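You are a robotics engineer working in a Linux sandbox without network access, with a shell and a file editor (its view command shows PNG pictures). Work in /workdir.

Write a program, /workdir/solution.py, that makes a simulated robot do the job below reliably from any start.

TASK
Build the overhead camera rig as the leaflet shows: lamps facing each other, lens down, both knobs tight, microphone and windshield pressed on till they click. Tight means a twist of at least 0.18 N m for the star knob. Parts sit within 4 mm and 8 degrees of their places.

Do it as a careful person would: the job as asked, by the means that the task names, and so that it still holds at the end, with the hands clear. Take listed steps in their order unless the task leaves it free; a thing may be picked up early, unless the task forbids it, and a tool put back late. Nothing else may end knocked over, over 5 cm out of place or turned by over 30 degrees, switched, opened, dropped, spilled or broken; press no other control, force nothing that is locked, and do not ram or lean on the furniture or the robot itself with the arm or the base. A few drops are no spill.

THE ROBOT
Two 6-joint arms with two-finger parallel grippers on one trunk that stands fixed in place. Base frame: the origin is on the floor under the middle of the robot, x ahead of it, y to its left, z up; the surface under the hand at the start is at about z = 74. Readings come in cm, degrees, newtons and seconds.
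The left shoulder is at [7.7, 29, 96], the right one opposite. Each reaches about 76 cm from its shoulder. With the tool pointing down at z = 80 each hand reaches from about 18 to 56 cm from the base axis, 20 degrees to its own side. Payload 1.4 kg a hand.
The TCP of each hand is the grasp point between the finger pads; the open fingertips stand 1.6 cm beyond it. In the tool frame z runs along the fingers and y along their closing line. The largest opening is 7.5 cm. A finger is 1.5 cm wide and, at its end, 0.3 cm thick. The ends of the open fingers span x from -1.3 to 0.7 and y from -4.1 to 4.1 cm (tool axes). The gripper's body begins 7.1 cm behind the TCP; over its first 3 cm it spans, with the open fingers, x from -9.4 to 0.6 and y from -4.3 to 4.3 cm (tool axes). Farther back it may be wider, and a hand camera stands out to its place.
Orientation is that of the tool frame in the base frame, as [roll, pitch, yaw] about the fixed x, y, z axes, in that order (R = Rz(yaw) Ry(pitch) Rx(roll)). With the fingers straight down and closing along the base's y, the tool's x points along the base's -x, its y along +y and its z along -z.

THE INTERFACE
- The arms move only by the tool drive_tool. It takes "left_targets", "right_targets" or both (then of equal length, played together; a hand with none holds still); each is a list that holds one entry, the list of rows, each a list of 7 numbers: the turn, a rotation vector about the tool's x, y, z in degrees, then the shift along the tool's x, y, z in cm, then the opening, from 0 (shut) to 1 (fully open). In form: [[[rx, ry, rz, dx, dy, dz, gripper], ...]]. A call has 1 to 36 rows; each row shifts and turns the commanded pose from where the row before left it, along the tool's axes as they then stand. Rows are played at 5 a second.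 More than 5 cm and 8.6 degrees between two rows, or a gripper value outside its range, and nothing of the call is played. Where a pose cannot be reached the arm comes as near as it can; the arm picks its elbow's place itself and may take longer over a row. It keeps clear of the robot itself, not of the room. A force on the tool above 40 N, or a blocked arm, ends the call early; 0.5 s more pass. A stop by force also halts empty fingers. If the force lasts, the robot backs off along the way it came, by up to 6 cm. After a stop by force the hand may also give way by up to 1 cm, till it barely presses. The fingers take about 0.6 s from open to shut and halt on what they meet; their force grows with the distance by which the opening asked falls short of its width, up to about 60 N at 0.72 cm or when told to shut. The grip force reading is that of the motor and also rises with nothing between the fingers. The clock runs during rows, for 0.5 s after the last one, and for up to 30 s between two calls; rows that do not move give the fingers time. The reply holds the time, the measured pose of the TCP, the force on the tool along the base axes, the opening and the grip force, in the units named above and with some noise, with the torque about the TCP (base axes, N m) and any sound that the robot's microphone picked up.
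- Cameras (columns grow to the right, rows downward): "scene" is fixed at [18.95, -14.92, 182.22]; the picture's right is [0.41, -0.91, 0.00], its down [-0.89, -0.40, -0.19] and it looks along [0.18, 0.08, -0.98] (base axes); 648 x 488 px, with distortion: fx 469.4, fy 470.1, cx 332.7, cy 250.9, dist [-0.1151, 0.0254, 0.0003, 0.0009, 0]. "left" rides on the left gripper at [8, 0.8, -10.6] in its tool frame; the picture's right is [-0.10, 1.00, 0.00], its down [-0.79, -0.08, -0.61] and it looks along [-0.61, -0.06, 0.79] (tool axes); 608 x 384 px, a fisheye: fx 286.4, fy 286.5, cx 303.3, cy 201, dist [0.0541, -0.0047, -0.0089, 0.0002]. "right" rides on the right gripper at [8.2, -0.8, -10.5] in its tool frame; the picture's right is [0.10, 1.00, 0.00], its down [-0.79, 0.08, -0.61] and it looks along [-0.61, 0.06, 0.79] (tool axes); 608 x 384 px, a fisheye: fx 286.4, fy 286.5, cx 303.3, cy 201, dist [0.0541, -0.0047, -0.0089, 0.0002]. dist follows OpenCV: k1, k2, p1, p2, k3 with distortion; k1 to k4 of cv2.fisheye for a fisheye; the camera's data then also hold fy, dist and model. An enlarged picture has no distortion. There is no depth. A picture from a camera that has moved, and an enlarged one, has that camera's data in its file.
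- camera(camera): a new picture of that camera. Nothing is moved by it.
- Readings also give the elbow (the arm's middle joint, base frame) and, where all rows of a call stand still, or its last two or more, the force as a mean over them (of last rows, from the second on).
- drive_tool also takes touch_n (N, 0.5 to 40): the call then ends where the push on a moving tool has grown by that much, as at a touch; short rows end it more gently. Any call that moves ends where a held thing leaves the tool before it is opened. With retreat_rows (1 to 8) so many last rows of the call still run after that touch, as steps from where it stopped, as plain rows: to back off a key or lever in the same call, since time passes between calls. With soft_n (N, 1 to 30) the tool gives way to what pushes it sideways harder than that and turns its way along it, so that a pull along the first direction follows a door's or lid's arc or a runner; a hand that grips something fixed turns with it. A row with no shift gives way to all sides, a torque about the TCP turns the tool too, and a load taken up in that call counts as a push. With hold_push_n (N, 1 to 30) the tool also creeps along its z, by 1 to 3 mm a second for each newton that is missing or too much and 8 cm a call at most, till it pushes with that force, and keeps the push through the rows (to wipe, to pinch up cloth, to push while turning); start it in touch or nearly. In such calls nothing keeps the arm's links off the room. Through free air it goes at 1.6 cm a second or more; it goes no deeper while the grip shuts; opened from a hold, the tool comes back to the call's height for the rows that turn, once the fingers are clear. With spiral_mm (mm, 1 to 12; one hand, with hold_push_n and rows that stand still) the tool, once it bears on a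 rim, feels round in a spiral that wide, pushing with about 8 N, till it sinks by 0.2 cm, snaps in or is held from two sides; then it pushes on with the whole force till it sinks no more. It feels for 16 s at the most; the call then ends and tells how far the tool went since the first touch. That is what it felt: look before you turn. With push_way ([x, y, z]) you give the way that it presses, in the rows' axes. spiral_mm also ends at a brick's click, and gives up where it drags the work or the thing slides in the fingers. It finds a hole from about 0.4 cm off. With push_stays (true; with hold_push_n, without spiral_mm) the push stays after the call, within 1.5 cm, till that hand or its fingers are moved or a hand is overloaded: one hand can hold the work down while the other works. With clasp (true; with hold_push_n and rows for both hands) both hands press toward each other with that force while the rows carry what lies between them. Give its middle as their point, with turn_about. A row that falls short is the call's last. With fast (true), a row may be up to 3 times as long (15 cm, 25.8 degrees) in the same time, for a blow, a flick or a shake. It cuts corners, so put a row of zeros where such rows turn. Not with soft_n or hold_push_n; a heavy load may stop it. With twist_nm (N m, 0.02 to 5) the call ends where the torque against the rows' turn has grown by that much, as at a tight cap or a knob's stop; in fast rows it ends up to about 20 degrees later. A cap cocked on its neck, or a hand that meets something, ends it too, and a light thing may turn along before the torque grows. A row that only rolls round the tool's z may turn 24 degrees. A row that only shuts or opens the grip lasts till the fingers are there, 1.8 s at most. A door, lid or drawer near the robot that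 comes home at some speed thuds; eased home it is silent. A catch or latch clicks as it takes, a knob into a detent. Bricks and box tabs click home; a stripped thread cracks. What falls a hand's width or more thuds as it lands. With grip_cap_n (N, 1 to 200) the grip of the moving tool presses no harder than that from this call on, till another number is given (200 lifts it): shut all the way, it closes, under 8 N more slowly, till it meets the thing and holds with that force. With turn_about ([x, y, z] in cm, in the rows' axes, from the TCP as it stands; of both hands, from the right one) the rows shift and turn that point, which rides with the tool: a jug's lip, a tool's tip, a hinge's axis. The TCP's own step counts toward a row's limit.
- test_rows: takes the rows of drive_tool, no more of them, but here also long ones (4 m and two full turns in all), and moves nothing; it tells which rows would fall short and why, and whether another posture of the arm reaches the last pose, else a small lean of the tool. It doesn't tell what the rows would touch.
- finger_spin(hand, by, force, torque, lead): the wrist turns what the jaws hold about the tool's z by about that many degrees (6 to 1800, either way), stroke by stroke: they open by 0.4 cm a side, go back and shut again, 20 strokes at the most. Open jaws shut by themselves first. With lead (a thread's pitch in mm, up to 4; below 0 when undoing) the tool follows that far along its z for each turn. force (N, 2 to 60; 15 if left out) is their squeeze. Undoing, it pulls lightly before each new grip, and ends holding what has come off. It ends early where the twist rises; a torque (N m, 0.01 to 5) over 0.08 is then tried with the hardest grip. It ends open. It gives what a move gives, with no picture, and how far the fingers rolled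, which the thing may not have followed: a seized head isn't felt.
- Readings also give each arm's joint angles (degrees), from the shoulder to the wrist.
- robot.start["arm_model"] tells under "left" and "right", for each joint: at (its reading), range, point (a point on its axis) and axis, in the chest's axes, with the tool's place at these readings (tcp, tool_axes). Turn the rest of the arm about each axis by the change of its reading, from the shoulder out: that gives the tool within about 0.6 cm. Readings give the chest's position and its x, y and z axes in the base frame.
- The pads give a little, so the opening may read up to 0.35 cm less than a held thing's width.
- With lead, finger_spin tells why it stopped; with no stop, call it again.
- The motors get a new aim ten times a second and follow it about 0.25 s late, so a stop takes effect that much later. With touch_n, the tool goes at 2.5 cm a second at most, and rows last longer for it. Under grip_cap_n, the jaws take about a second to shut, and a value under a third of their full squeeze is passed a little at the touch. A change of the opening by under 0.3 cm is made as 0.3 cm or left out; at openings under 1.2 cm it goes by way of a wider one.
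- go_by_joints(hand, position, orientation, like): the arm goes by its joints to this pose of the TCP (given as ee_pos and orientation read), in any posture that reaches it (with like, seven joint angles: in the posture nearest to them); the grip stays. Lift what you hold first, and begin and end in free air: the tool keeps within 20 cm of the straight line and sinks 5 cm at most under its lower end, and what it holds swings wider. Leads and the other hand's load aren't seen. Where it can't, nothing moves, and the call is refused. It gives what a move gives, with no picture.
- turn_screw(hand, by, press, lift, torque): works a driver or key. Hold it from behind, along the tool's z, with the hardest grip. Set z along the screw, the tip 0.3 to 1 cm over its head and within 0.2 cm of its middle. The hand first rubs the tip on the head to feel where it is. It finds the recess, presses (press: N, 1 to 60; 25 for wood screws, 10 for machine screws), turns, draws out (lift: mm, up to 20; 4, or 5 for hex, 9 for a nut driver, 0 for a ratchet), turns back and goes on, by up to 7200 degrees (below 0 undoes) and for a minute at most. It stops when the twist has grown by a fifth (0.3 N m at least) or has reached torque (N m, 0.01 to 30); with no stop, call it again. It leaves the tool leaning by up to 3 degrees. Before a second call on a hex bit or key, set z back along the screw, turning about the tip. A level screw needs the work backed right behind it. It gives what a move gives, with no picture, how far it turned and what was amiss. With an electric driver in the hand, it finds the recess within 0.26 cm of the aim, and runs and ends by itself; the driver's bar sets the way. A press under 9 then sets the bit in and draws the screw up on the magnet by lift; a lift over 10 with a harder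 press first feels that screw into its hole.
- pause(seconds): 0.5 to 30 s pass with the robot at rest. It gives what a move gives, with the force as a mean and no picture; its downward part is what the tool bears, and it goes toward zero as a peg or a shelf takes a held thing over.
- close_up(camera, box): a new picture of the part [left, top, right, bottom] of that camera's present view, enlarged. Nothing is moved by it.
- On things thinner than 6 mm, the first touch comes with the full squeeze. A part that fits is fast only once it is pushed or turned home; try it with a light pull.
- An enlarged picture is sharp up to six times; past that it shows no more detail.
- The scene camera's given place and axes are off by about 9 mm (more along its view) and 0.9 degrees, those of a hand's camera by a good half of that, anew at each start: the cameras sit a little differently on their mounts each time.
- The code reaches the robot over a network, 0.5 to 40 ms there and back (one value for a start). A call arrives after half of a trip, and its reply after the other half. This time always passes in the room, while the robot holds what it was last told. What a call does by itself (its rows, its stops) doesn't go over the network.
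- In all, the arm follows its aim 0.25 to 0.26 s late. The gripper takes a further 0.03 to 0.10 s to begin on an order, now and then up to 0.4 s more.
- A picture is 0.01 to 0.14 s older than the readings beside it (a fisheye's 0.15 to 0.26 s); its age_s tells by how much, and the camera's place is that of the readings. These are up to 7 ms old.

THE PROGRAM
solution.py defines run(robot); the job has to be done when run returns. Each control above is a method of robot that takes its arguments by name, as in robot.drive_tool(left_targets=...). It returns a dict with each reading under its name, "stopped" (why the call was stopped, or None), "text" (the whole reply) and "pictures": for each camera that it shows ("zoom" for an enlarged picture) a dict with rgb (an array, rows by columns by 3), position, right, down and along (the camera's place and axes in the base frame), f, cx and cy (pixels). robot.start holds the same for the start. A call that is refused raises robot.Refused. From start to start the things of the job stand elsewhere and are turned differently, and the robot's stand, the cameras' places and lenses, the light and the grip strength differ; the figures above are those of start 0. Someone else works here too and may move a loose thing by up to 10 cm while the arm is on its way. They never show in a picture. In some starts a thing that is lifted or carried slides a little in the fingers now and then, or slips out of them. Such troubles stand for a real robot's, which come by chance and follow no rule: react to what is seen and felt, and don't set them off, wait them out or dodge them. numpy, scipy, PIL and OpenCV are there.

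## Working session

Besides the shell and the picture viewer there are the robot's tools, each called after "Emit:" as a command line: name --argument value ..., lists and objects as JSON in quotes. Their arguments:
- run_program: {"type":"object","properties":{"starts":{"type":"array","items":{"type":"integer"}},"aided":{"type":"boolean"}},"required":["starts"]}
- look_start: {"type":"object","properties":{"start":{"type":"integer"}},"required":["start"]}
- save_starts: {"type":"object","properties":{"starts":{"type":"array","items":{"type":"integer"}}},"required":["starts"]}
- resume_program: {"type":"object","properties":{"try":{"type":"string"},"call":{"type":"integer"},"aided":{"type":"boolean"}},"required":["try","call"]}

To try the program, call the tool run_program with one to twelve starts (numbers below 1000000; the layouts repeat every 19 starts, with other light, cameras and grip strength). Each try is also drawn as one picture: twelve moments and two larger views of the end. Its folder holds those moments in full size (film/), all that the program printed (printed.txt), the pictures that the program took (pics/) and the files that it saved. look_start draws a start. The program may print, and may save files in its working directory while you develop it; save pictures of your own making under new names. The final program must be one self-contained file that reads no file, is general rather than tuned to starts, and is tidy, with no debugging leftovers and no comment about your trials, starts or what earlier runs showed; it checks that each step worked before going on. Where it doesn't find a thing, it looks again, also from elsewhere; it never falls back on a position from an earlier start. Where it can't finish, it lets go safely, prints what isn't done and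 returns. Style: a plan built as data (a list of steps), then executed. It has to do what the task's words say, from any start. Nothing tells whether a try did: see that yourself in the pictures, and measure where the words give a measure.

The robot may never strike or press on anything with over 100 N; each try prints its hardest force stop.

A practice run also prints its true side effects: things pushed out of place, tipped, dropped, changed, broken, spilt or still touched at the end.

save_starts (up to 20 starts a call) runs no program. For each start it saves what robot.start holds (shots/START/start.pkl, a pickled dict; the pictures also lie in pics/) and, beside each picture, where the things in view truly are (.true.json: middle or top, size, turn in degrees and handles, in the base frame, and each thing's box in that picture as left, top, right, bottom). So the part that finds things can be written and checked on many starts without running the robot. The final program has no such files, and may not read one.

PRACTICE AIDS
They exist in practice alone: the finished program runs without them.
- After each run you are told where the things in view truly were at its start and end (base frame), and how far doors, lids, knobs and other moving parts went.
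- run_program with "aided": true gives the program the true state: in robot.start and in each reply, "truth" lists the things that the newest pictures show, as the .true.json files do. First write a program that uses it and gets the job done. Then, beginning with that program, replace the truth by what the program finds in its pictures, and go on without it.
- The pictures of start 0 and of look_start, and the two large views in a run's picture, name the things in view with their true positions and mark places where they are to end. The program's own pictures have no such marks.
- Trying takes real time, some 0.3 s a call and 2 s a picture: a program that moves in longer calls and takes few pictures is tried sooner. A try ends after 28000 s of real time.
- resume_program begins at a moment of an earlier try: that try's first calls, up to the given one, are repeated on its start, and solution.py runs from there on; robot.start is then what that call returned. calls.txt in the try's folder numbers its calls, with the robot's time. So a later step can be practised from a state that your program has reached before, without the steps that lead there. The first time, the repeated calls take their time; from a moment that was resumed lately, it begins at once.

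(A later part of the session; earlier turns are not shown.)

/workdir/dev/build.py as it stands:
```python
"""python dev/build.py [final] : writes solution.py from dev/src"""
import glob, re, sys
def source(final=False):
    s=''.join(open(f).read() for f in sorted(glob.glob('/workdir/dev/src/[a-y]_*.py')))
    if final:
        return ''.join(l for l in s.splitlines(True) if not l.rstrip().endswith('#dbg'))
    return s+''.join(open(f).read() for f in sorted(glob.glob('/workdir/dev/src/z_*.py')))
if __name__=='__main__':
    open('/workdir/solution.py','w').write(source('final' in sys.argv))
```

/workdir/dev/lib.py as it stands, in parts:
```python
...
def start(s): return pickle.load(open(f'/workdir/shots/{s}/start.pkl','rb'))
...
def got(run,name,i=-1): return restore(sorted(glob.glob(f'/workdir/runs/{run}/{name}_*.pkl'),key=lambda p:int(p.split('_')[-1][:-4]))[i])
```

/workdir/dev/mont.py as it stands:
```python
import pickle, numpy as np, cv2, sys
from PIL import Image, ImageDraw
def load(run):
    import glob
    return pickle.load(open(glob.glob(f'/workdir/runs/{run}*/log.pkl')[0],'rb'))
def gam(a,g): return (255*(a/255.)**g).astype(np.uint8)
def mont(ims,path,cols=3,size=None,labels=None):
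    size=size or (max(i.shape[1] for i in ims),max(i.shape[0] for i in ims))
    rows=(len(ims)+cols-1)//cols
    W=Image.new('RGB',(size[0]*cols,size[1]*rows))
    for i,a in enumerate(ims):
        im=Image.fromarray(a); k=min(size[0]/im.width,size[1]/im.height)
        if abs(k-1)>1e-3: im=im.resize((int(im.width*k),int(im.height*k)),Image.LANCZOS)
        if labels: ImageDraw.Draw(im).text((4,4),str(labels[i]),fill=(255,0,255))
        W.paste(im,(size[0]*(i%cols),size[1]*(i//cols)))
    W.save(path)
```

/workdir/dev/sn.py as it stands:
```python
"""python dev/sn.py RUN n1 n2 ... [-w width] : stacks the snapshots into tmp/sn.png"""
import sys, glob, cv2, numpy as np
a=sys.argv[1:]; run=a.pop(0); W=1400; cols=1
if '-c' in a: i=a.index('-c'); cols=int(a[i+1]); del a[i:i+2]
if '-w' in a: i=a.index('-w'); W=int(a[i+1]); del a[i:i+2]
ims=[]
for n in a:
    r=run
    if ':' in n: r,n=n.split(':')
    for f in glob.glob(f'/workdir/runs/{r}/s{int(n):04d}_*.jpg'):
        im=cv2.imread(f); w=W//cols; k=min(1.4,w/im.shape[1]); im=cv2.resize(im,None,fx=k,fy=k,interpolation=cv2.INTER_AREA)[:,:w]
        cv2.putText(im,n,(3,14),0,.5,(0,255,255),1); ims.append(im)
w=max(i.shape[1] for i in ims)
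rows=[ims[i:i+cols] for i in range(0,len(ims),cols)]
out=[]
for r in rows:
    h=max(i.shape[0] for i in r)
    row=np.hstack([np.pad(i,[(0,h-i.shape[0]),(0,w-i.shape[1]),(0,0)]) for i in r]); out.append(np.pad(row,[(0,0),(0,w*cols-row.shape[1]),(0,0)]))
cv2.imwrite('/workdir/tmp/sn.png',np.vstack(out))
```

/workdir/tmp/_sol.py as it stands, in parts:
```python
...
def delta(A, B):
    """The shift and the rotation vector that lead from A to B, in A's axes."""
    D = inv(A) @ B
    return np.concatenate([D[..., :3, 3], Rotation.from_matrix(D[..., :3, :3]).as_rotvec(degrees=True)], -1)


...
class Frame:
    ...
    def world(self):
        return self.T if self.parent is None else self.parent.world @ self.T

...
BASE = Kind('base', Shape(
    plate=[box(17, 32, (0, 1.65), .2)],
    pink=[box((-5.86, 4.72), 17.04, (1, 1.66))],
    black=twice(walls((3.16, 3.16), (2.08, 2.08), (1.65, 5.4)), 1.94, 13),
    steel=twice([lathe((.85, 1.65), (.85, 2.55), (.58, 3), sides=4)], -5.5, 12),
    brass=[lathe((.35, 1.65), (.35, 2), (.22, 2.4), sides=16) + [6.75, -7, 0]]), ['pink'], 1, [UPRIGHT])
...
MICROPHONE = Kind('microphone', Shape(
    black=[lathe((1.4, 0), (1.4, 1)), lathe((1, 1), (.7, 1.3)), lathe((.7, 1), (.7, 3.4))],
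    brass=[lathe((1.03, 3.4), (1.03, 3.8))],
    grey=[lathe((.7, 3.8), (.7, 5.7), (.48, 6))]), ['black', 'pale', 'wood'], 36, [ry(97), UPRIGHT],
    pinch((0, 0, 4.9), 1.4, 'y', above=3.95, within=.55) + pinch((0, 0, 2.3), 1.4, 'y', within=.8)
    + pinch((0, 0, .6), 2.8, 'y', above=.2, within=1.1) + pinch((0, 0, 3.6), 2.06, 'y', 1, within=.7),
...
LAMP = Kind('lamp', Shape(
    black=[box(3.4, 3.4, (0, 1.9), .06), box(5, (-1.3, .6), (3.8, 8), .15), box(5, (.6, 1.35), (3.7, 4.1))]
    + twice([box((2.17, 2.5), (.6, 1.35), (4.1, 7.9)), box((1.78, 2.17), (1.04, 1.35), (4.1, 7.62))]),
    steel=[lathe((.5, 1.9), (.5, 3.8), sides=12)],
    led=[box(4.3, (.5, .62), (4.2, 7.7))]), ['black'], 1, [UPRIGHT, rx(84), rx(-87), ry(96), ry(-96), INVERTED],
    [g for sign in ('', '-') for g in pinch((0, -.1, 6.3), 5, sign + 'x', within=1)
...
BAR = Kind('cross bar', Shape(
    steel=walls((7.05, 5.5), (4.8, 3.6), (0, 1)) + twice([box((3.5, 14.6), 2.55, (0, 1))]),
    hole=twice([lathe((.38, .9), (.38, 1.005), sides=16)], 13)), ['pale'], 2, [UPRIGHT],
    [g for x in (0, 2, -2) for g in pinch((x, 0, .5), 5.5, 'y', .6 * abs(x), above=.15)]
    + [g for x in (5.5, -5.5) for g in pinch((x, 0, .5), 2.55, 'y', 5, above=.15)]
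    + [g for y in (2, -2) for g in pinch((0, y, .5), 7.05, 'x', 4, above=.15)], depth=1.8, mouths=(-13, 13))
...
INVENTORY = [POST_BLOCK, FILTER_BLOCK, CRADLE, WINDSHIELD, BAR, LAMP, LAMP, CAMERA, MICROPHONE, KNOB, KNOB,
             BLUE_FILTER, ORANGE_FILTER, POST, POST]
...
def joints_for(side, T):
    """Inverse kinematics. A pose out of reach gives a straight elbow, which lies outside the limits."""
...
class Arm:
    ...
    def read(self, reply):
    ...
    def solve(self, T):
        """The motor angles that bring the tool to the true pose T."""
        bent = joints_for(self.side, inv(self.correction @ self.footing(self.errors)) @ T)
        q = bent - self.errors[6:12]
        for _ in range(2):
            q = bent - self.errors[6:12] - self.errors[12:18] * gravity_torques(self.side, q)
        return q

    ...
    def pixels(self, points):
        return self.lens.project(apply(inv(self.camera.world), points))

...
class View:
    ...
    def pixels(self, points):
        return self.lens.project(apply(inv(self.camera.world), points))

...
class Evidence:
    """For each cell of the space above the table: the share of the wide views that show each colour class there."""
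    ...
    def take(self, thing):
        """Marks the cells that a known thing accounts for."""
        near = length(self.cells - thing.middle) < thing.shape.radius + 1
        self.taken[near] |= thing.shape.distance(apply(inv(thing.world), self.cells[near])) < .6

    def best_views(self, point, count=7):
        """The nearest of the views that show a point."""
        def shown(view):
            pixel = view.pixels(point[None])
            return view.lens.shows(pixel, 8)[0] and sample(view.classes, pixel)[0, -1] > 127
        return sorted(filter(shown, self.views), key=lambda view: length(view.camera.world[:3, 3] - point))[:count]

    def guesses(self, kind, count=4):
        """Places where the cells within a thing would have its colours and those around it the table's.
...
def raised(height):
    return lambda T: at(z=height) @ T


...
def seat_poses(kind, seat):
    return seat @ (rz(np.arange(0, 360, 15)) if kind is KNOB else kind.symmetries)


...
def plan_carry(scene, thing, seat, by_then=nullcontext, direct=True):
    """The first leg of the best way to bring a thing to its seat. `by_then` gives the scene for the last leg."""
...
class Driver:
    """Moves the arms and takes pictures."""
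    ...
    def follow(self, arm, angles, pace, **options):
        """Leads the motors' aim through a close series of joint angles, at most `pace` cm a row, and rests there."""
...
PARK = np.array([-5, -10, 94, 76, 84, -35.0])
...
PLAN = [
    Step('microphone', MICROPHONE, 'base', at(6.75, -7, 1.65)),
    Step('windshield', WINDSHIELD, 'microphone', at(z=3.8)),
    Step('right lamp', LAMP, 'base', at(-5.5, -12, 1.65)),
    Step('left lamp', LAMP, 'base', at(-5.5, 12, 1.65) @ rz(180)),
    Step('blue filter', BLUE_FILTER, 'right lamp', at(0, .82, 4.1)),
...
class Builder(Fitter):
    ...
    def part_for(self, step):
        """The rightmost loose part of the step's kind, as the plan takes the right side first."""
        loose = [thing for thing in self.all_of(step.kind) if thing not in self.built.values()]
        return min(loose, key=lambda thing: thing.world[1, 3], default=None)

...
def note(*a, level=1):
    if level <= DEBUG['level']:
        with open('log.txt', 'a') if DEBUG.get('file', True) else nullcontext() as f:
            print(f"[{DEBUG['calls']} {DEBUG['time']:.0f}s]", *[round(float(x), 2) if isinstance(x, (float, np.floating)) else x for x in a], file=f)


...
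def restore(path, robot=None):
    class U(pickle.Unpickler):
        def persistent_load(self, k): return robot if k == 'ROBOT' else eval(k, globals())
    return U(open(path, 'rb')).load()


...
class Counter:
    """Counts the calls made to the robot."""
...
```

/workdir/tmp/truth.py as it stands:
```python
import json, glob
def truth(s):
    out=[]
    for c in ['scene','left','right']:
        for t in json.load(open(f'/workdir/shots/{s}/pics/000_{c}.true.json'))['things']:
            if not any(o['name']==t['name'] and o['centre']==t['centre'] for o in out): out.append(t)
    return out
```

```bash
cd /workdir; W=150 dev/lg 014_start26 "lookout|locate|measure|sink 0.0" | head -150
```

```text
[59 43s] left 8 [-0.37  0.11  0.17 -0.23 -0.39  0.06 -0.17  0.07 -0.68 -1.5   0.09  2.82  0.    0.06  0.07  0.22  0.64 -0.   -0.01 -0.08 -1.25 -0.28  
[59 43s] right 9 [ 0.37 -0.11  0.47  0.26 -0.18  0.17  0.48 -0.57  0.34 -1.72  0.71  0.67  0.    0.09  0.08  0.22  0.54 -0.   -0.23  0.33 -0.8  -0.26 
[59 43s] rig [ 41.84 -10.87] 0.42
[59 43s] post block [51.01 14.71] 0.42
[59 43s] filter block [ 50.74 -35.42] 0.32
[59 43s] cradle [ 25.8  -34.88] 0.39
[59 43s] windshield [ 36.89 -45.05] 0.58
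[59 43s] cross bar [25.97 -9.83] 0.65
[59 43s] lamp [39.18 20.66] 0.45
[59 43s] lamp [ 17.33 -30.36] 0.21
[59 43s] camera [27.96 28.96] 0.53
[59 43s] microphone [ 37.39 -33.25] 0.47
[59 43s] star knob [50.33 26.53] 0.48
[59 43s] star knob [59.8  3.8] 0.41
[59 43s] blue filter [ 50.7 -32.1] 0.82
[59 43s] orange filter [ 50.8  -38.71] 0.75
[59 43s] post [51.59 18.03] 0.86
[59 43s] post [50.62 11.48] 0.81
[59 43s] == microphone
[62 64s]    leg right 9.06 width 2.8 lean 3.14 100.0 hold [0.61 0.   0.66] via [ 43.82 -12.37  77.16]
[68 73s]    shut 2.69 for 2.8
[69 74s]    best pose 1.1
[82 90s]    leg right 4.16 width 1.4 lean 46.98 50.0 hold [1.06 0.   5.55] via None
[91 102s]    shut 1.26 for 1.4
[92 104s]    best pose 1.32
[106 117s]    line up 1.1 [-0.04  0.08 -0.1   0.69  0.77  0.08]
[114 122s]    line up 0.7 [ 0.   -0.11 -0.05 -0.07  0.15  0.14]
[122 127s]    line up 0.5 [ 0.04  0.04 -0.01  0.21 -0.06 -0.25]
[125 131s]      sink 2.0 [-0.12 -0.42  0.89 -0.92  0.6   0.13] [2.2 3.7 1.3]
[130 132s]    entered [-0.12 -0.46  0.96 -1.15  0.57  0.24]
[139 139s]    line up 1.1 [-0.09 -0.27  0.22 -0.68 -0.03 -0.59]
[147 144s]    line up 0.7 [-0.13  0.08 -0.04  0.42  0.35  0.25]
[155 149s]    line up 0.5 [ 0.06  0.02 -0.08  0.18  0.09 -0.13]
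[163 154s]    line up 0.5 [ 0.08  0.23 -0.15  0.25 -0.07  0.2 ]
[166 158s]      sink 2.0 [-0.16 -0.04  0.16  0.22  0.85  0.37] [1.4 1.8 2.3]
[171 159s]    entered [-0.    0.05  0.24  0.57  0.9   0.66]
[173 162s]      sink 2.0 [-0.15 -0.03  0.2   0.19  0.81  0.39] [0.7 1.3 2.3]
[174 163s]      sink 5.0 [-0.11 -0.01  0.22  0.13  0.62  0.16] [-0.6  0.2  5.8]
[175 165s]      sink 9.5 [-0.18 -0.16  0.34 -0.04  0.94  0.36] [ 2.   2.3 10.2]
[176 166s]    >> heard: snap
[176 166s]      sink 16.25 [-0.16 -0.26  0.46  0.36  1.03  0.8 ] [ 0.9  0.5 16. ]
[182 169s]    sunk [0.03 0.04 0.08 1.34 1.41 1.57] 1
[188 172s]    seated [ 0.01  0.06  0.01  1.45  1.58 -3.89]
[188 172s] == windshield
[192 182s]    leg right 4.86 width 3.0 lean 39.88 50.0 hold [0.51 0.   1.86] via None
[201 194s]    shut 2.86 for 3.0
[202 196s]    best pose 1.77
[216 211s]    line up 1.1 [ 0.12  0.06 -0.15  0.14  0.08  0.21]
[224 216s]    line up 0.7 [-0.05 -0.04 -0.14 -0.08 -0.36  0.24]
[232 221s]    line up 0.5 [-0.13  0.07 -0.02 -0.05  0.02  0.07]
[240 226s]    line up 0.5 [-0.08 -0.   -0.01 -0.04 -0.1   0.02]
[246 229s]    entered [-0.06 -0.01  1.36 -0.09  0.17  0.46]
[249 233s]      sink 2.0 [-0.12  0.03  0.12  0.13  0.52 -0.01] [ 0.3 -0.8  3.5]
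[250 234s]      sink 5.0 [-0.1  -0.01  0.11 -0.05  0.52  0.1 ] [0.7 0.7 7.5]
[251 236s]      sink 9.5 [-0.14 -0.03  0.24  0.04  0.81  0.12] [ 1.   1.6 11.8]
[252 237s]    >> heard: snap
[252 237s]      sink 16.25 [-0.12 -0.15  0.33 -0.29  1.13  0.16] [ 2.3 -0.8 17.2]
[257 239s]    sunk [-0.03  0.02 -0.08 -0.01  0.26  0.69] 1
[263 242s]    seated [-0.02  0.04 -0.04  0.02  0.55  0.85]
[263 242s] == right lamp
[267 250s] MISHAP the lamp is no longer where it was
[267 250s] == left lamp
[271 256s]    leg left 4.11 width 5.0 lean 0.04 0.0 hold [-0.  -0.1  6.7] via [40. 26. 74.]
[279 266s]    shut 4.93 for 5.0
[280 268s]    best pose 0.38
[293 285s]    leg left 1.35 width 5.0 lean 0.12 0.0 hold [-0.  -0.1  6.7] via None
[302 298s]    shut 4.96 for 5.0
[303 300s]    best pose 0.52
[317 311s]    line up 1.1 [ 0.21 -0.15 -0.25 -0.4  -0.16  0.03]
[325 316s]    line up 0.7 [-0.14  0.22  0.1   0.53  0.46  0.27]
[333 321s]    line up 0.5 [ 0.13 -0.19 -0.32 -0.37 -0.12  0.09]
[341 327s]    line up 0.5 [ 0.02 -0.06 -0.08 -0.12  0.06 -0.06]
[344 331s]      sink 2.0 [-0.15  0.27  1.31  0.46  0.47  0.13] [-0.5  0.3  2.5]
[349 332s]    entered [-0.22  0.19  1.31  0.34  0.52  0.16]
[358 339s]    line up 1.1 [-0.1   0.06  0.08  0.22  0.16  0.09]
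[366 344s]    line up 0.7 [-0.1  -0.04 -0.   -0.22  0.17  0.25]
[373 348s]    line up 0.5 [ 0.07  0.03  0.03  0.13 -0.15 -0.12]
[381 353s]    line up 0.5 [ 0.01 -0.13 -0.03 -0.23  0.09 -0.18]
[387 356s]    entered [ 0.1  -0.05  0.58 -0.54 -0.14  0.35]
[389 359s]      sink 2.0 [ 0.04 -0.07  0.05 -0.26  0.02  0.14] [-0.8  0.8  1.7]
[394 360s]    sunk [ 0.1  -0.04  0.08 -0.21 -0.07  0.13] 0
[400 363s]    seated [ 0.07 -0.02  0.03 -0.46 -0.03  0.25]
[400 363s] == blue filter
[404 370s] == orange filter
[406 370s]    leg right 2.83 width 0.3 lean 5.19 5.0 hold [-0.03  0.    5.9 ] via None
[413 381s]    shut 0.24 for 0.3
[414 383s]    best pose 1.42
[428 395s]    line up 1.1 [ 0.01 -0.1   0.07 -0.21 -0.19 -0.31]
[436 401s]    line up 0.7 [ 0.04 -0.03  0.29  0.01 -0.35 -0.26]
[440 406s]      sink 2.0 [ 0.   -0.05  3.25 -0.05 -0.09 -0.07] [-0.9  0.   0.5]
[445 407s]    entered [-0.03 -0.    3.18 -0.14 -0.04 -1.13]
[449 412s]      sink 2.0 [-0.04  0.01  2.32  0.17 -0.28  0.09] [-1.5 -0.8  0.6]
[450 414s]      sink 5.0 [ 0.05 -0.08  1.84 -0.05 -0.19 -0.03] [-0.2  0.4  2.6]
[451 415s]      sink 5.0 [ 0.04 -0.05  1.3  -0.04 -0.08 -0.03] [-0.2  0.2  2.1]
[452 416s]      sink 5.0 [ 0.03 -0.07  0.66 -0.05 -0.07 -0.03] [-0.2  0.4  2.8]
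[453 417s]      sink 5.0 [ 0.01 -0.03  0.06  0.05 -0.16  0.08] [0.8 0.2 2.2]
[458 418s]    sunk [ 0.   -0.01  0.04 -0.2  -0.3  -0.01] 0
[464 422s]    seated [-0.01  0.    0.03 -0.07 -0.23 -0.23]
[464 422s] == right post
[468 430s]    leg right 3.36 width 2 lean 44.96 45.0 hold [-0.86  0.    7.78] via None
[478 445s]    shut 1.94 for 2
[479 447s]    best pose 1.48
[493 460s]    line up 1.1 [-0.   -0.11  0.16 -0.45  0.12  0.  ]
[501 466s]    line up 0.7 [ 0.1   0.02 -0.12 -0.06 -0.17  0.01]
[509 471s]    line up 0.5 [0.01 0.1  0.03 0.18 0.15 0.14]
[517 476s]    line up 0.5 [-0.02  0.03  0.08 -0.13  0.25  0.23]
[523 478s]    entered [ 0.04  0.02  3.02 -0.06  0.19  0.31]
[527 484s]      sink 2.0 [-0.02 -0.02  1.44 -0.39 -0.09 -0.08] [0.6 0.  1.5]
[528 485s]      sink 5.0 [-0.01  0.04  0.72 -0.08  0.19  0.05] [1.2 0.2 1.4]
[529 486s]      sink 5.0 [-0.03 -0.06  0.68 -0.27  0.19  0.01] [-0.5 -0.4  4.2]
[530 487s]      sink 9.5 [ 0.   -0.11  0.54 -0.18  0.1   0.09] [ 1.7 -2.2 11.3]
[531 489s]      sink 10 [-0.05 -0.13  0.54 -0.19  0.18 -0.01] [ 1.4 -1.8 12.7]
[536 490s]    sunk [ 0.03  0.02  0.49 -0.11  0.44  0.31] 0
[545 497s]    line up 1.1 [ 0.04 -0.01 -0.19  0.23 -0.27  0.08]
[551 500s]    entered [ 0.03 -0.01  3.   -0.04  0.19 -0.1 ]
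[556 506s]      sink 2.0 [ 0.01 -0.03  0.32 -0.02 -0.17 -0.02] [-1.1  1.2  2.8]
[557 508s]      sink 5.0 [ 0.02 -0.05  0.33  0.1  -0.14 -0.24] [ 0.5 -0.5  6.3]
[558 509s]      sink 9.5 [ 0.04 -0.09  0.35  0.13 -0.23 -0.12] [-0.4 -0.2 10.6]
[559 510s]      sink 10 [ 0.06 -0.09  0.37  0.03 -0.27 -0.19] [ 0.9 -0.9 11.7]
[564 511s]    sunk [ 0.05  0.02  0.47  0.11 -0.06 -0.12] 0
[573 518s]    line up 1.1 [ 0.01  0.48 -0.53  0.97 -0.07  0.15]
[581 523s]    line up 0.7 [-0.09 -0.01 -0.04  0.11  0.26 -0.4 ]
[589 528s]    line up 0.5 [ 0.07 -0.01  0.09  0.1  -0.2  -0.22]
[595 531s]    line up 0.5 [ 0.02  0.05 -0.02  0.08 -0.09 -0.02]
[601 534s]    entered [ 0.    0.01  2.93 -0.36 -0.15  0.2 ]
[605 539s]      sink 2.0 [ 0.04  0.02  1.26 -0.04  0.01  0.03] [0.7 0.8 0. ]
[606 541s]      sink 2.0 [0.04 0.03 0.84 0.04 0.01 0.  ] [-0.4  0.1 -0.3]
[607 542s]      sink 2.0 [ 0.04 -0.02  0.43  0.17  0.01 -0.06] [0.6 1.6 0. ]
[608 543s]      sink 2.0 [ 0.   -0.02  0.37  0.01  0.01 -0.1 ] [0.1 0.5 2.7]
[609 544s]      sink 5.0 [ 0.09 -0.07  0.38 -0.01 -0.1  -0.14] [ 1.  -0.3  6.2]
[610 545s]      sink 9.5 [-0.01 -0.09  0.4   0.02 -0.08 -0.23] [ 0.   0.3 11.7]
[611 546s]      sink 10 [ 0.03 -0.1   0.41 -0.15 -0.01 -0.27] [ 1.9  0.2 12.8]
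[616 548s]    sunk [ 0.03  0.02  0.47  0.09  0.2  -0.32] 0
[625 555s]    line up 1.1 [-0.01  0.06 -0.18  0.22 -0.04 -0.25]
[631 558s]    line up 0.7 [-0.08 -0.04 -0.04 -0.3   0.08  0.19]
[639 563s]    line up 0.5 [ 0.05 -0.21  0.   -0.15  0.22  0.26]
[647 568s]    line up 0.5 [ 0.14 -0.07 -0.01 -0.07 -0.05  0.19]
[654 572s]    entered [ 0.04  0.02  2.9  -0.29 -0.    0.16]
[658 577s]      sink 2.0 [-0.02  0.    1.55 -0.49  0.02  0.32] [-1.1  0.8  0.7]
[659 578s]      sink 2.0 [-0.   -0.03  1.36 -0.29  0.07 -0.18] [0.1 0.5 1.4]
[660 580s]      sink 5.0 [-0.02 -0.    0.87 -0.2  -0.03  0.05] [-1.7  1.3  1.7]
[661 581s]      sink 5.0 [-0.01 -0.06  0.88 -0.31 -0.03  0.08] [2.3 0.4 3.8]
[662 582s]      sink 9.5 [ 0.02 -0.09  0.42 -0.21  0.09  0.16] [0.9 1.  8. ]
[663 583s]      sink 9.5 [ 0.01 -0.11  0.43 -0.21  0.09  0.16] [ 0.5 -1.  10.3]
[664 584s]      sink 10 [-0.02 -0.15  0.43 -0.31  0.06 -0.01] [ 1.3 -0.3 11.3]
[669 586s]    sunk [ 0.03  0.02  0.55 -0.14  0.39  0.14] 0
[676 590s]    line up 1.1 [-0.11 -0.09 -0.17 -0.16 -0.11 -0.38]
[682 593s]    line up 0.7 [-0.09 -0.01 -0.09 -0.12  0.11 -0.  ]
[690 598s]    line up 0.5 [ 0.2  -0.03  0.02  0.05 -0.45  0.13]
[697 602s]    line up 0.5 [ 0.12  0.03 -0.01  0.04 -0.27  0.  ]
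```

```bash
cd /workdir; grep -E "settle|line up" runs/014_start43/log.txt | sed -n '1,75p' | cut -c1-120; tail -5 runs/014_start22/calls.txt | cut -c1-300; tail -8 runs/014_start22/log.txt | cut -c1-250; ls runs/014_start22 | grep -v "^s0" | head -50 | tr '\n' ' '
```

```text
[74 82s]       settle [-0.3  -0.46  0.8 ] 0.37 [0.8 0.  0.4]
[83 93s]       settle [ 0.42 -0.83  0.49] 0.39 [ 0.2  0.2 -0.3]
[84 94s]       settle [1.12 0.44 1.48] 0.32 [-1.3 -1.1 -0.7]
[85 96s]       settle [-0.64  1.37  0.91] 0.68 [ 0.3  0.7 -1.2]
[86 97s]       settle [0.13 0.07 0.5 ] 0.3 [-1.4 -1.5 -0.4]
[90 97s]    line up 1.1 [ 0.02 -0.08 -0.1  -0.11 -0.09 -0.04]
[91 98s]       settle [-0.53 -0.65  1.94] 0.29 [-0.3 -0.4  0.1]
[92 100s]       settle [-1.35 -1.33 -1.17] 0.41 [ 0.   0.5 -0.7]
[93 101s]       settle [-1.12 -0.44  0.75] 0.39 [2.1 1.4 1. ]
[94 102s]       settle [0.76 0.3  1.21] 0.63 [-4.8 -2.1 -1. ]
[98 102s]    line up 0.7 [-0.1   0.1  -0.13  0.09  0.15 -0.2 ]
[99 104s]       settle [ 0.11 -1.36  0.66] 0.1 [-1.6  0.2 -0.5]
[100 105s]       settle [-0.66  1.03  0.84] 0.18 [ 1.3  0.8 -0.4]
[101 106s]       settle [0.26 1.21 0.97] 0.41 [ 1.5  0.3 -0.2]
[102 107s]       settle [-1.08 -1.33  0.36] 0.31 [ 0.3  0.1 -1.2]
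[106 107s]    line up 0.5 [ 0.09  0.05 -0.04  0.2  -0.02 -0.13]
[107 108s]       settle [-0.77  1.26  0.71] 0.4 [ 2.6  1.1 -1.2]
[108 110s]       settle [ 1.02  0.72 -0.31] 0.34 [0.8 0.  0.1]
[109 111s]       settle [-0.57  0.06 -1.57] 0.46 [-1.3 -1.8 -0.6]
[110 112s]       settle [-1.1  -1.01 -0.8 ] 0.39 [ 0.9 -0.7  0.3]
[114 112s]    line up 0.5 [ 0.17  0.11  0.1   0.22 -0.31 -0.18]
[142 137s]       settle [ 1.45 -0.36  3.76] 0.47 [-1.  -0.7  0.1]
[143 138s]       settle [ 0.29 -0.74  2.1 ] 0.5 [-0.8  0.5 -0.9]
[144 139s]       settle [-1.23  1.65 -0.3 ] 0.26 [0.4 0.2 0.1]
[145 140s]       settle [-0.48 -0.84 -0.97] 0.48 [0.5 0.9 1.2]
[154 152s]       settle [ 0.53 -0.57  0.95] 0.19 [ 1.1 -0.3 -0.5]
[155 154s]       settle [ 1.02 -0.17  0.54] 0.41 [-1.7  0.2 -0.7]
[156 155s]       settle [ 0.03 -0.65  0.76] 0.16 [ 1.  -1.3 -0.4]
[157 156s]       settle [ 0.15  0.04 -0.22] 0.24 [ 1.2 -0.7  0.1]
[161 156s]    line up 1.1 [ 0.02  0.01 -0.03 -0.18  0.19 -0.09]
[190 179s]       settle [ 1.61 -0.87  3.64] 0.29 [-0.3  0.5  0.8]
[191 180s]       settle [0.95 1.43 1.98] 0.3 [ 0.6  1.1 -0.6]
[192 182s]       settle [ 0.74 -1.95  0.06] 0.44 [ 0.8 -0.4 -0.5]
[193 183s]       settle [0.44 1.34 1.48] 0.32 [ 2.7  0.6 -0.5]
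[202 194s]       settle [0.59 1.61 0.12] 0.33 [-0.8 -0.6  0.4]
[203 196s]       settle [ 1.02  0.1  -0.07] 0.49 [-1.3 -2.1 -1. ]
[204 197s]       settle [-0.35  0.24  0.25] 0.21 [-1.  -0.1 -0.3]
[205 198s]       settle [-0.68 -0.84  0.12] 0.35 [1.6 0.8 0.1]
[209 198s]    line up 1.1 [ 0.01  0.15 -0.04  0.16 -0.05 -0.11]
[210 200s]       settle [ 0.16  0.92 -0.93] 0.42 [0.9 0.9 0.5]
[211 201s]       settle [0.45 0.14 0.74] 0.08 [0.  0.5 0.2]
[212 202s]       settle [-0.22  1.34  0.56] 0.28 [-0.3 -0.2 -0.6]
[213 203s]       settle [ 1.13 -0.67  0.25] 0.08 [-0.6 -1.8  0.1]
[217 203s]    line up 0.7 [-0.11  0.06  0.01  0.17 -0.09 -0.2 ]
[218 205s]       settle [-3.05 -0.92 -1.33] 0.81 [-0.3 -0.5  0.5]
[219 206s]       settle [0.84 0.48 1.62] 0.4 [1.1 0.3 1.1]
[220 207s]       settle [ 0.23 -0.31  0.46] 0.48 [-0.7 -1.5 -0.6]
[221 208s]       settle [-0.48 -0.98  0.54] 0.17 [1.1 1.  0.4]
[225 208s]    line up 0.5 [-0.02  0.14 -0.08  0.09 -0.06  0.14]
[226 210s]       settle [2.12 0.33 0.75] 0.25 [2.  0.9 1.4]
[227 211s]       settle [ 1.52  0.82 -0.54] 0.32 [-1.5 -0.7 -0.4]
[228 212s]       settle [-1.12 -0.91 -1.04] 0.46 [-2.8 -0.9 -0.5]
[229 213s]       settle [-0.48 -0.01  0.87] 0.21 [-0.3  0.9  1.2]
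[233 213s]    line up 0.5 [ 0.    0.02 -0.08  0.04 -0.03  0.25]
[272 250s]       settle [ 0.52  2.28 -1.14] 0.57 [-1.4  0.7  0.8]
[273 251s]       settle [-0.92 -1.64 -0.73] 0.49 [-1.7  0.8  2. ]
[274 252s]       settle [-0.42  0.43  0.88] 0.39 [-1.5  0.2  1.2]
[283 265s]       settle [ 2.42 -0.76  0.61] 0.23 [-2.  -1.9 -1.2]
[284 266s]       settle [-2.05 -1.38 -0.78] 0.14 [-1.6 -2.1 -0.8]
[285 267s]       settle [1.7  1.63 8.31] 0.71 [-2.1 -3.7 -1.5]
[286 268s]       settle [-1.44 -1.76 -8.02] 1.0 [-1.1 -2.5 -1.1]
[290 268s]    line up 1.1 [ 0.01  0.37  0.78  1.15 -0.33 -0.45]
[291 270s]       settle [-1.13  0.91 -0.09] 0.15 [ 0.7  1.6 -0.5]
[292 271s]       settle [1.44 0.33 0.17] 0.53 [-0.5 -0.9 -1.1]
[293 272s]       settle [-0.48 -0.93 -1.37] 0.33 [-0.9 -0.1  0.4]
[294 274s]       settle [-0.24  0.99  1.77] 0.49 [1.9 2.6 0. ]
[298 274s]    line up 0.7 [-0.09 -0.15 -0.21 -0.1   0.9  -1.  ]
[299 275s]       settle [0.62 2.2  3.32] 0.56 [ 0.8  1.4 -0.2]
[300 276s]       settle [0.5  1.94 0.24] 0.61 [-1.4 -2.2 -0.5]
[301 278s]       settle [-0.45 -0.93 -0.32] 0.51 [-0.3 -1.  -0.5]
[302 279s]       settle [-0.5  -1.62 -1.84] 0.32 [-1.1 -1.7  0. ]
[306 279s]    line up 0.5 [ 0.08  0.15  0.22  0.21 -0.    1.04]
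[307 280s]       settle [0.84 1.69 3.27] 0.71 [-1.6 -3.8 -0.8]
[308 282s]       settle [ 0.69 -0.64  0.67] 0.53 [-1.3 -1.8 -0.8]
[309 283s]       settle [-0.07  0.54  3.41] 0.33 [-0.6 -0.9 -0.6]
749 671.9 s drive_tool
750 673.6 s drive_tool
751 676.7 s drive_tool
752 677.9 s drive_tool
753 679.0 s drive_tool
[742 660s]    measure cross bar [0.81 0.87] moved [ 0.05 -0.08  0.01 -0.03  0.01 -0.05] right [ 0.08  0.01  0.02  0.03 -0.09  0.1 ]
[742 660s]    leg left 4.18 width 5.5 lean 29.97 30.0 hold [-0.2   0.    1.84] via None
[746 668s]    locate left 0.93 [ 0.03  0.14  0.22 -0.12 -0.12  0.11]
[747 668s]    measure cross bar [0.89 0.89] moved [ 0.03  0.01  0.   -0.03  0.05 -0.14] left [ 0.04 -0.01  0.02 -0.07  0.03  0.11]
[748 671s]       settle [-0.21 -0.68 -0.22] 0.37 [-0.2  1.2  1. ]
[749 672s]    shut 5.52 for 5.5
[750 674s]    best pose 1.1
[753 679s] MISHAP the arm does not get there
calls.txt cp_110.pkl cp_127.pkl cp_162.pkl cp_187.pkl cp_204.pkl cp_221.pkl cp_297.pkl cp_313.pkl cp_331.pkl cp_369.pkl cp_382.pkl cp_402.pkl cp_440.pkl cp_462.pkl cp_481.pkl cp_519.pkl cp_539.pkl cp_559.pkl cp_58.pkl cp_598.pkl cp_651.pkl cp_667.pkl cp_686.pkl cp_723.pkl cp_738.pkl cp_74.pkl film film.png log.txt pics printed.txt solution.py survey_58.pkl 
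```

```bash
cd /workdir; ls runs/014_start43 | grep -E "post|bar" | tr '\n' ' '; python dev/sn.py 014_start43 373 393 448 -w 1500
```

```text
s0343_post.jpg s0347_post.jpg s0357_post.jpg s0365_post.jpg s0373_post.jpg s0379_post.jpg s0393_post.jpg s0400_post.jpg s0408_post.jpg s0416_post.jpg s0424_post.jpg s0430_post.jpg s0442_post.jpg s0448_post.jpg s0452_post.jpg s0456_post.jpg s0468_post.jpg s0476_post.jpg s0484_post.jpg s0492_post.jpg s0498_post.jpg s0504_post.jpg s0517_post.jpg s0523_post.jpg s0527_cross_bar.jpg s0533_cross_bar.jpg s0546_cross_bar.jpg s0555_cross_bar.jpg s0564_cross_bar.jpg s0573_cross_bar.jpg s0582_cross_bar.jpg s0589_cross_bar.jpg s0598_cross_bar.jpg s0604_cross_bar.jpg 
```

View /workdir/tmp/sn.png

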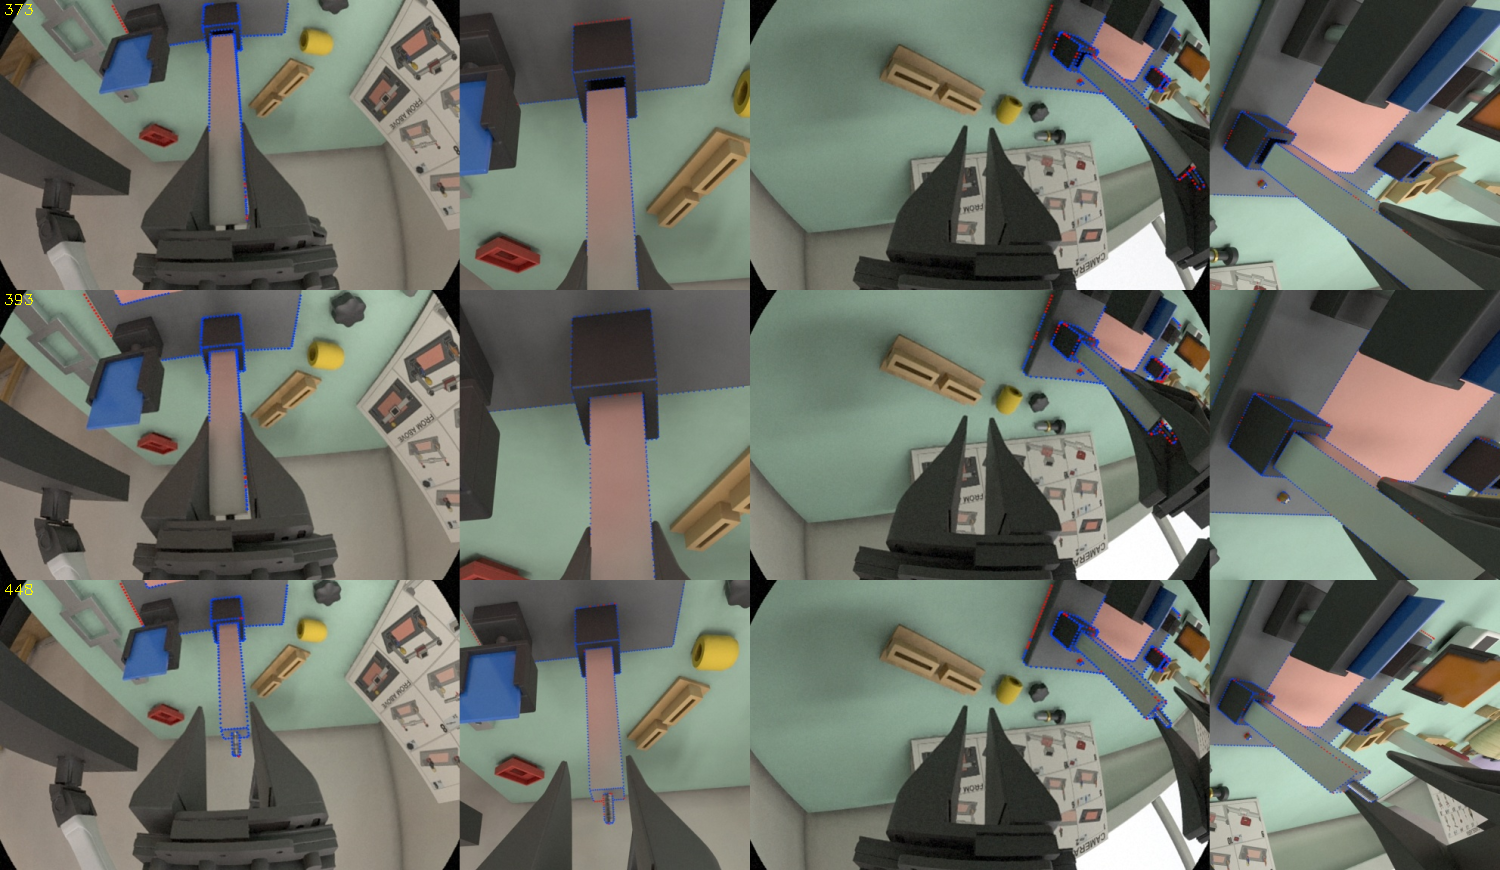

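```bash
cd /workdir; export OMP_NUM_THREADS=1; grep -E "microphone|lamp" runs/014_start43/log.txt | head -24 | grep score | cut -c1-100;  grep -E "lamp" runs/014_start26/log.txt | head -14 | grep score| cut -c1-100; cat > tmp/t6.py <<'E'
exec(open('/workdir/dev/lib.py').read())
ims=[]
for run,p in (('014_start43',(60.4,-2.6,75)),('014_start26',(59.5,-14,78)),('014_start43',(49.66,58.05,75)),('014_start26',(17.3,-30.4,77))):
    V=got(run,'survey'); p=np.array(p); row=[]
    ev=Evidence.__new__(Evidence); ev.views=V
    for v in ev.best_views(p,8):
        c=v.pixels(p[None])[0]
        row.append(cv2.resize(cv2.getRectSubPix(gam(v.rgb.astype(np.uint8)) if 0 else v.rgb.astype(np.uint8),(90,90),tuple(map(float,c))),(180,180),interpolation=cv2.INTER_CUBIC))
    row+= [np.zeros((180,180,3),np.uint8)]*(8-len(row)); ims.append(np.hstack(row))
cv2.imwrite('tmp/a.png',np.vstack(ims)[...,::-1])
E
python tmp/t6.py
```

```text
[59 42s]    lamp [36.  37.1] score 0.62 support 0.66
[59 42s]    lamp [ 46.7 -35.4] score 0.61 support 0.67
[59 42s]    lamp [ 43.6 -35.9] score 0.44 support 0.27
[59 42s]    lamp [ 53.5 -38.9] score 0.43 support 0.26
[59 42s]    lamp [ 46.7 -35.4] score 0.61 support 0.67
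[59 42s]    lamp [ 43.6 -35.9] score 0.44 support 0.27
[59 42s]    lamp [ 53.5 -38.9] score 0.43 support 0.26
[59 42s]    lamp [ 40.5 -38.7] score 0.40 support 0.25
[59 42s]    microphone [ 48.8 -36.3] score 0.60 support 0.19
[59 42s]    microphone [49.7 58.1] score 0.54 support 0.37
[59 42s]    microphone [ 61.7 -24.2] score 0.51 support 0.26
[59 42s]    microphone [ 49.8 -34.1] score 0.51 support 0.25
[59 43s]    lamp [39.2 20.7] score 0.60 support 0.75
[59 43s]    lamp [ 17.2 -46.9] score 0.50 support 0.29
[59 43s]    lamp [ 17.3 -27.7] score 0.50 support 0.37
[59 43s]    lamp [ 17.3 -30.4] score 0.50 support 0.43
[59 43s]    lamp [ 17.2 -46.9] score 0.50 support 0.29
[59 43s]    lamp [ 17.3 -27.7] score 0.50 support 0.37
[59 43s]    lamp [ 17.3 -30.4] score 0.50 support 0.43
[59 43s]    lamp [ 16.8 -13.4] score 0.50 support 0.33
```

View /workdir/tmp/a.png

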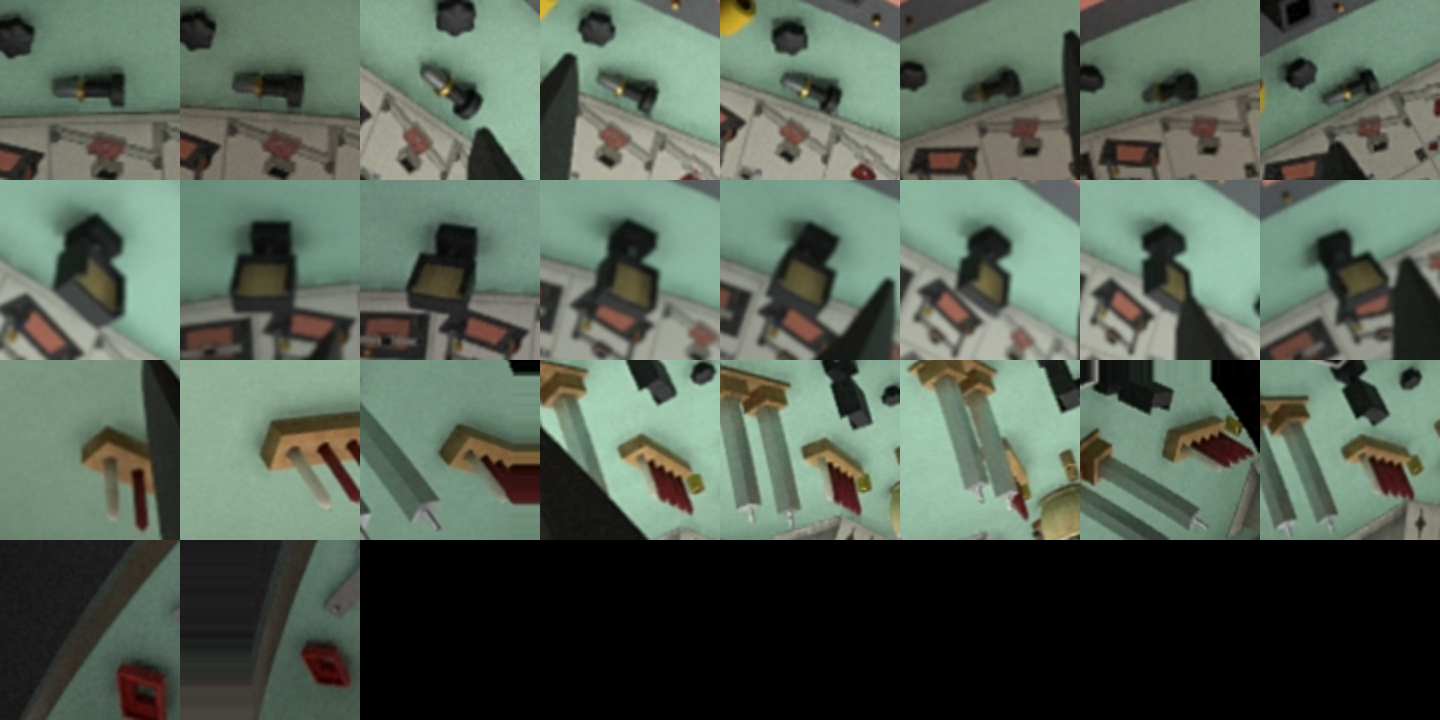

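```bash
cd /workdir; export OMP_NUM_THREADS=1; cat > tmp/t7.py <<'E'
exec(open('/workdir/dev/lib.py').read())
b,_,_,_=restore('/workdir/runs/014_start22/cp_738.pkl')
step=PLAN[8]; th=b.part_for(step); seat=b.rig.world@step.place
leg=plan_carry(b.scene,th,seat); a=leg.arm; print(a.name,leg.cost,a.errors[6:12])
for T in seat_poses(BAR,seat):
    for h in (0,4.1): print(h,a.solve(raised(h)(T)@leg.hold), (raised(h)(T)@leg.hold)[:3,3])
for run,p in (('014_start43',(60.4,-2.6,75)),('014_start26',(59.5,-14,78))):
    b,_,_,_=restore(sorted(glob.glob(f'/workdir/runs/{run}/cp_5?.pkl'))[0])
    ev=Evidence(got(run,'survey')); k=MICROPHONE if '43' in run else LAMP
    for t in b.scene.things:
        if INVENTORY.index(t.kind)<INVENTORY.index(k) if t.kind is not BASE else 1: ev.take(t)
    for s,P in ev.guesses(k,14): print(round(s,2),P[0][:2,3],end=' | ')
    print()
E
python tmp/t7.py; ls runs/014_start22/pics | tail -4; ls runs/014_start22/film | tail -3
```

```text
left 4.244695341297183 [-3.61 -0.47  0.2   3.67 -4.46  3.77]
0 [ 43.31  69.72  13.03 113.6  116.13 132.11] [47.71  1.18 92.49]
4.1 [ 43.28  66.07  13.05 117.27 116.14 132.08] [47.71  1.18 96.59]
0 [ 35.04  46.44  51.6   59.14  69.24 -56.05] [47.69  1.58 92.49]
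4.1 [ 35.    49.6   36.46  71.17  69.23 -56.09] [47.69  1.58 96.59]
0.6 [ 50.05 -33.9 ] | 0.54 [51.61 63.42] | 0.51 [ 66.64 -28.07] | 0.51 [ 51.27 -36.47] | 0.5 [53.11 -8.7 ] | 0.5 [51.43 59.03] | 0.48 [63.85 12.64] | 0.48 [ 50.11 -36.58] | 0.48 [33.56 50.05] | 0.46 [24.5  2. ] | 0.44 [17.4  10.98] | 0.44 [54.87 -7.68] | 0.44 [25.  -1.5] | 0.44 [ 25.5 -15.5] | 
0.6 [39.5 20.5] | 0.5 [ 17.5 -41.5] | 0.5 [ 18. -25.] | 0.5 [ 17.5 -26. ] | 0.5 [ 17.5 -18. ] | 0.49 [ 17.5 -38.5] | 0.48 [ 17.5 -34.5] | 0.48 [ 17.5 -44.5] | 0.48 [ 17.5 -31.5] | 0.48 [ 17.5 -15. ] | 0.46 [ 17.5 -47.5] | 0.46 [ 58.5 -14. ] | 0.46 [ 17.5 -11.5] | 0.43 [ 17.  -50.5] | 
793_left.json
793_left.png
794_zoom.json
794_zoom.png
09_448s.png
10_556s.png
11_679s.png
```

```bash
cd /workdir; export OMP_NUM_THREADS=1; cp dev/src/y_exp.py tmp/y_full.py; cat > dev/src/y_exp.py <<'E'


def run(robot):
    d = Driver(Counter(robot))
    note(robot.start['arm_model']['left'])
    a = d.arms[0]
    try:
        note(open('/workdir/dev/lg').read()[:20])
    except Exception as e:
        note('no read', e)
    d.follow(d.arms[1], np.linspace(d.arms[1].q, PARK, 30), 4)
    for q in [(35, 30, 60, 60, 69, -56)] + [(35, 49.6 - (q3 - 36) * .5, q3, 71 - (q3 - 36) * .5, 69, -56) for q3 in (55, 50, 45, 40, 36, 30, 25, 36, 45)] + [(35, 35, 36, 40, 90, 0), (35, 35, 26, 40, 90, 0), (35, 35, 45, 40, 90, 0)]:
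        d.follow(a, np.linspace(joints_for(1, a.aim), q, 30), 2)
        note(np.array(q), a.q - q, delta(a.aim, a.reading))
E
python dev/build.py
```

```text
(no output)
```

Emit:
run_program --starts '[22]'

```text
start 22: the program ran to its end; ended at 25 s after 14 calls; force stops 0; side effects: none; picture: runs/015_start22/film.png
truly, at the start (base frame, cm): square post middle [60.2, 26.3, 83.0], turned -111.0 degrees; video lamp middle [40.0, 25.1, 78.0], turned -140.0 degrees; orange filter middle [56.5, -29.3, 77.5], turned -72.0 degrees; square post middle [57.9, 20.2, 83.0], turned -111.0 degrees; video lamp middle [35.8, -33.3, 78.0], turned 31.0 degrees; blue filter middle [54.5, -23.0, 77.5], turned -72.0 degrees; cross bar middle [30.7, -3.3, 74.5], turned -88.0 degrees; camera cradle middle [38.9, -25.7, 75.2], turned -169.0 degrees; little camera middle [54.9, 36.0, 75.9], turned 44.0 degrees; star knob middle [30.2, 28.4, 75.0], turned -80.0 degrees; star knob middle [47.1, 26.9, 75.0], turned -112.0 degrees; microphone middle [59.5, -10.8, 75.1], turned 148.0 degrees; windshield middle [56.5, -39.6, 75.5], turned -92.0 degrees; rig base middle [46.5, -1.0, 76.7], turned -90.0 degrees; filter block middle [55.7, -26.1, 75.1], turned -72.0 degrees; post block middle [59.1, 23.2, 75.4], turned -111.0 degrees
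truly, at the end (base frame, cm): square post middle [60.2, 26.3, 83.0], turned -111.0 degrees; video lamp middle [40.0, 25.1, 78.0], turned -140.0 degrees; orange filter middle [56.5, -29.3, 77.5], turned -72.0 degrees; square post middle [57.9, 20.2, 83.0], turned -111.0 degrees; video lamp middle [35.8, -33.3, 78.0], turned 31.0 degrees; blue filter middle [54.5, -23.0, 77.5], turned -72.0 degrees; cross bar middle [30.7, -3.3, 74.5], turned -88.0 degrees; camera cradle middle [38.9, -25.7, 75.2], turned -169.0 degrees; little camera middle [54.9, 36.0, 75.9], turned 44.0 degrees; star knob middle [30.2, 28.4, 75.0], turned -80.0 degrees; star knob middle [47.1, 26.9, 75.0], turned -112.0 degrees; microphone middle [59.5, -10.8, 75.1], turned 148.0 degrees; windshield middle [56.5, -39.6, 75.5], turned -92.0 degrees; leaflet middle [75.9, 6.4, 87.3], turned -92.0 degrees; rig base middle [46.5, -1.0, 76.7], turned -90.0 degrees; filter block middle [55.7, -26.1, 75.1], turned -72.0 degrees
```

```bash
cd /workdir; cut -c1-1300 runs/015_start22/log.txt
```

```text
[0 0s] {'at': [28.67, 12.0, 0.0, 82.62, 85.02, 90.06, 28.5], 'range': [[-148.0, 173.0], [-88.0, 118.0], [0.0, 0.0], [2.0, 175.0], [-88.0, 88.0], [2.0, 178.0], [-118.0, 118.0]], 'point': [[6.0, 30.0, -4.09], [7.75, 29.04, 0.0], [7.75, 29.04, 0.0], [12.57, 26.41, 25.82], [34.42, 14.46, 29.83], [37.92, 12.54, 22.46], [34.48, 14.43, 18.9]], 'axis': [[0.0, 0.0, -1.0], [0.4798, 0.8774, 0.0], [0.0, 0.0, 0.0], [0.4798, 0.8774, 0.0], [0.4798, 0.8774, 0.0], [0.8773, -0.4798, 0.0064], [-0.0061, 0.0022, 1.0]], 'slides': [False, False, False, False, False, False, False], 'tcp': [30.16, 14.41, 5.78], 'tool_axes': [[-1.0, 0.003, -0.0061], [0.003, 1.0, -0.0021], [0.0061, -0.0022, -1.0]]}
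[0 0s] #!/bin/bash
# dev/lg
[2 6s] [ 35  30  60  60  69 -56] [-0.06 -0.48  0.62 -0.06  0.41  0.29] [ 0.18 -0.09 -0.17 -0.19  0.41 -0.33]
[3 8s] [ 35.   40.1  55.   61.5  69.  -56. ] [-0.07 -0.29  0.21 -0.12  0.03 -0.11] [-0.    0.05 -0.16 -0.19 -0.1   0.09]
[4 9s] [ 35.   42.6  50.   64.   69.  -56. ] [-0.02 -0.38  0.27 -0.36  0.05 -0.13] [-0.11  0.1  -0.18 -0.39 -0.23  0.25]
[5 10s] [ 35.   45.1  45.   66.5  69.  -56. ] [-0.08 -0.37  0.15 -0.17  0.01 -0.11] [-0.09  0.1  -0.25 -0.34 -0.21  0.16]
[6 12s] [ 35.   47.6  40.   69.   69.  -56. ] [-0.12 -0.67  0.93 -0.75 -0.07 -0.19] [-0.03  0.11 -0.18 -0.39 -0.33  0.23]
[7 13s] [ 35.   49.6  36.   71.   69.  -56. ] [-0.21 -0.62  0.81 -0.5  -0.08 -0.34] [ 0.05  0.12 -0.23 -0.29 -0.23  0.25]
[8 14s] [ 35.   52.6  30.   74.   69.  -56. ] [-0.31 -0.36  0.16 -0.07 -0.02 -0.54] [ 0.1   0.21 -0.32 -0.34 -0.14  0.35]
[9 15s] [ 35.   55.1  25.   76.5  69.  -56. ] [-0.19 -0.48  0.23 -0.13  0.01 -0.66] [-0.01  0.19 -0.35 -0.39 -0.19  0.61]
[10 16s] [ 35.   49.6  36.   71.   69.  -56. ] [ 0.31  0.72 -0.25  0.25  0.03 -0.  ] [ 0.06 -0.26  0.56  0.71  0.33 -0.01]
[11 17s] [ 35.   45.1  45.   66.5  69.  -56. ] [ 0.16  0.67 -1.    0.64  0.02  0.04] [-0.07 -0.05  0.16  0.31  0.13 -0.04]
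[12 21s] [35 35 36 40 90  0] [-0.04 -0.14  0.71 -0.37 -0.23 -0.05] [ 0.22 -0.02  0.12  0.19  0.2   0.08]
[13 22s] [35 35 26 40 90  0] [-0.08 -0.02 -0.06 -0.12 -0.07 -0.05] [-0.11  0.06 -0.03 -0.   -0.2   0.08]
[14 25s] [35 35 45 40 90  0] [-0.    0.31 -1.05  0.63 -0.17  0.25] [-0.22 -0.07 -0.12  0.15 -0.1  -0.21]
```

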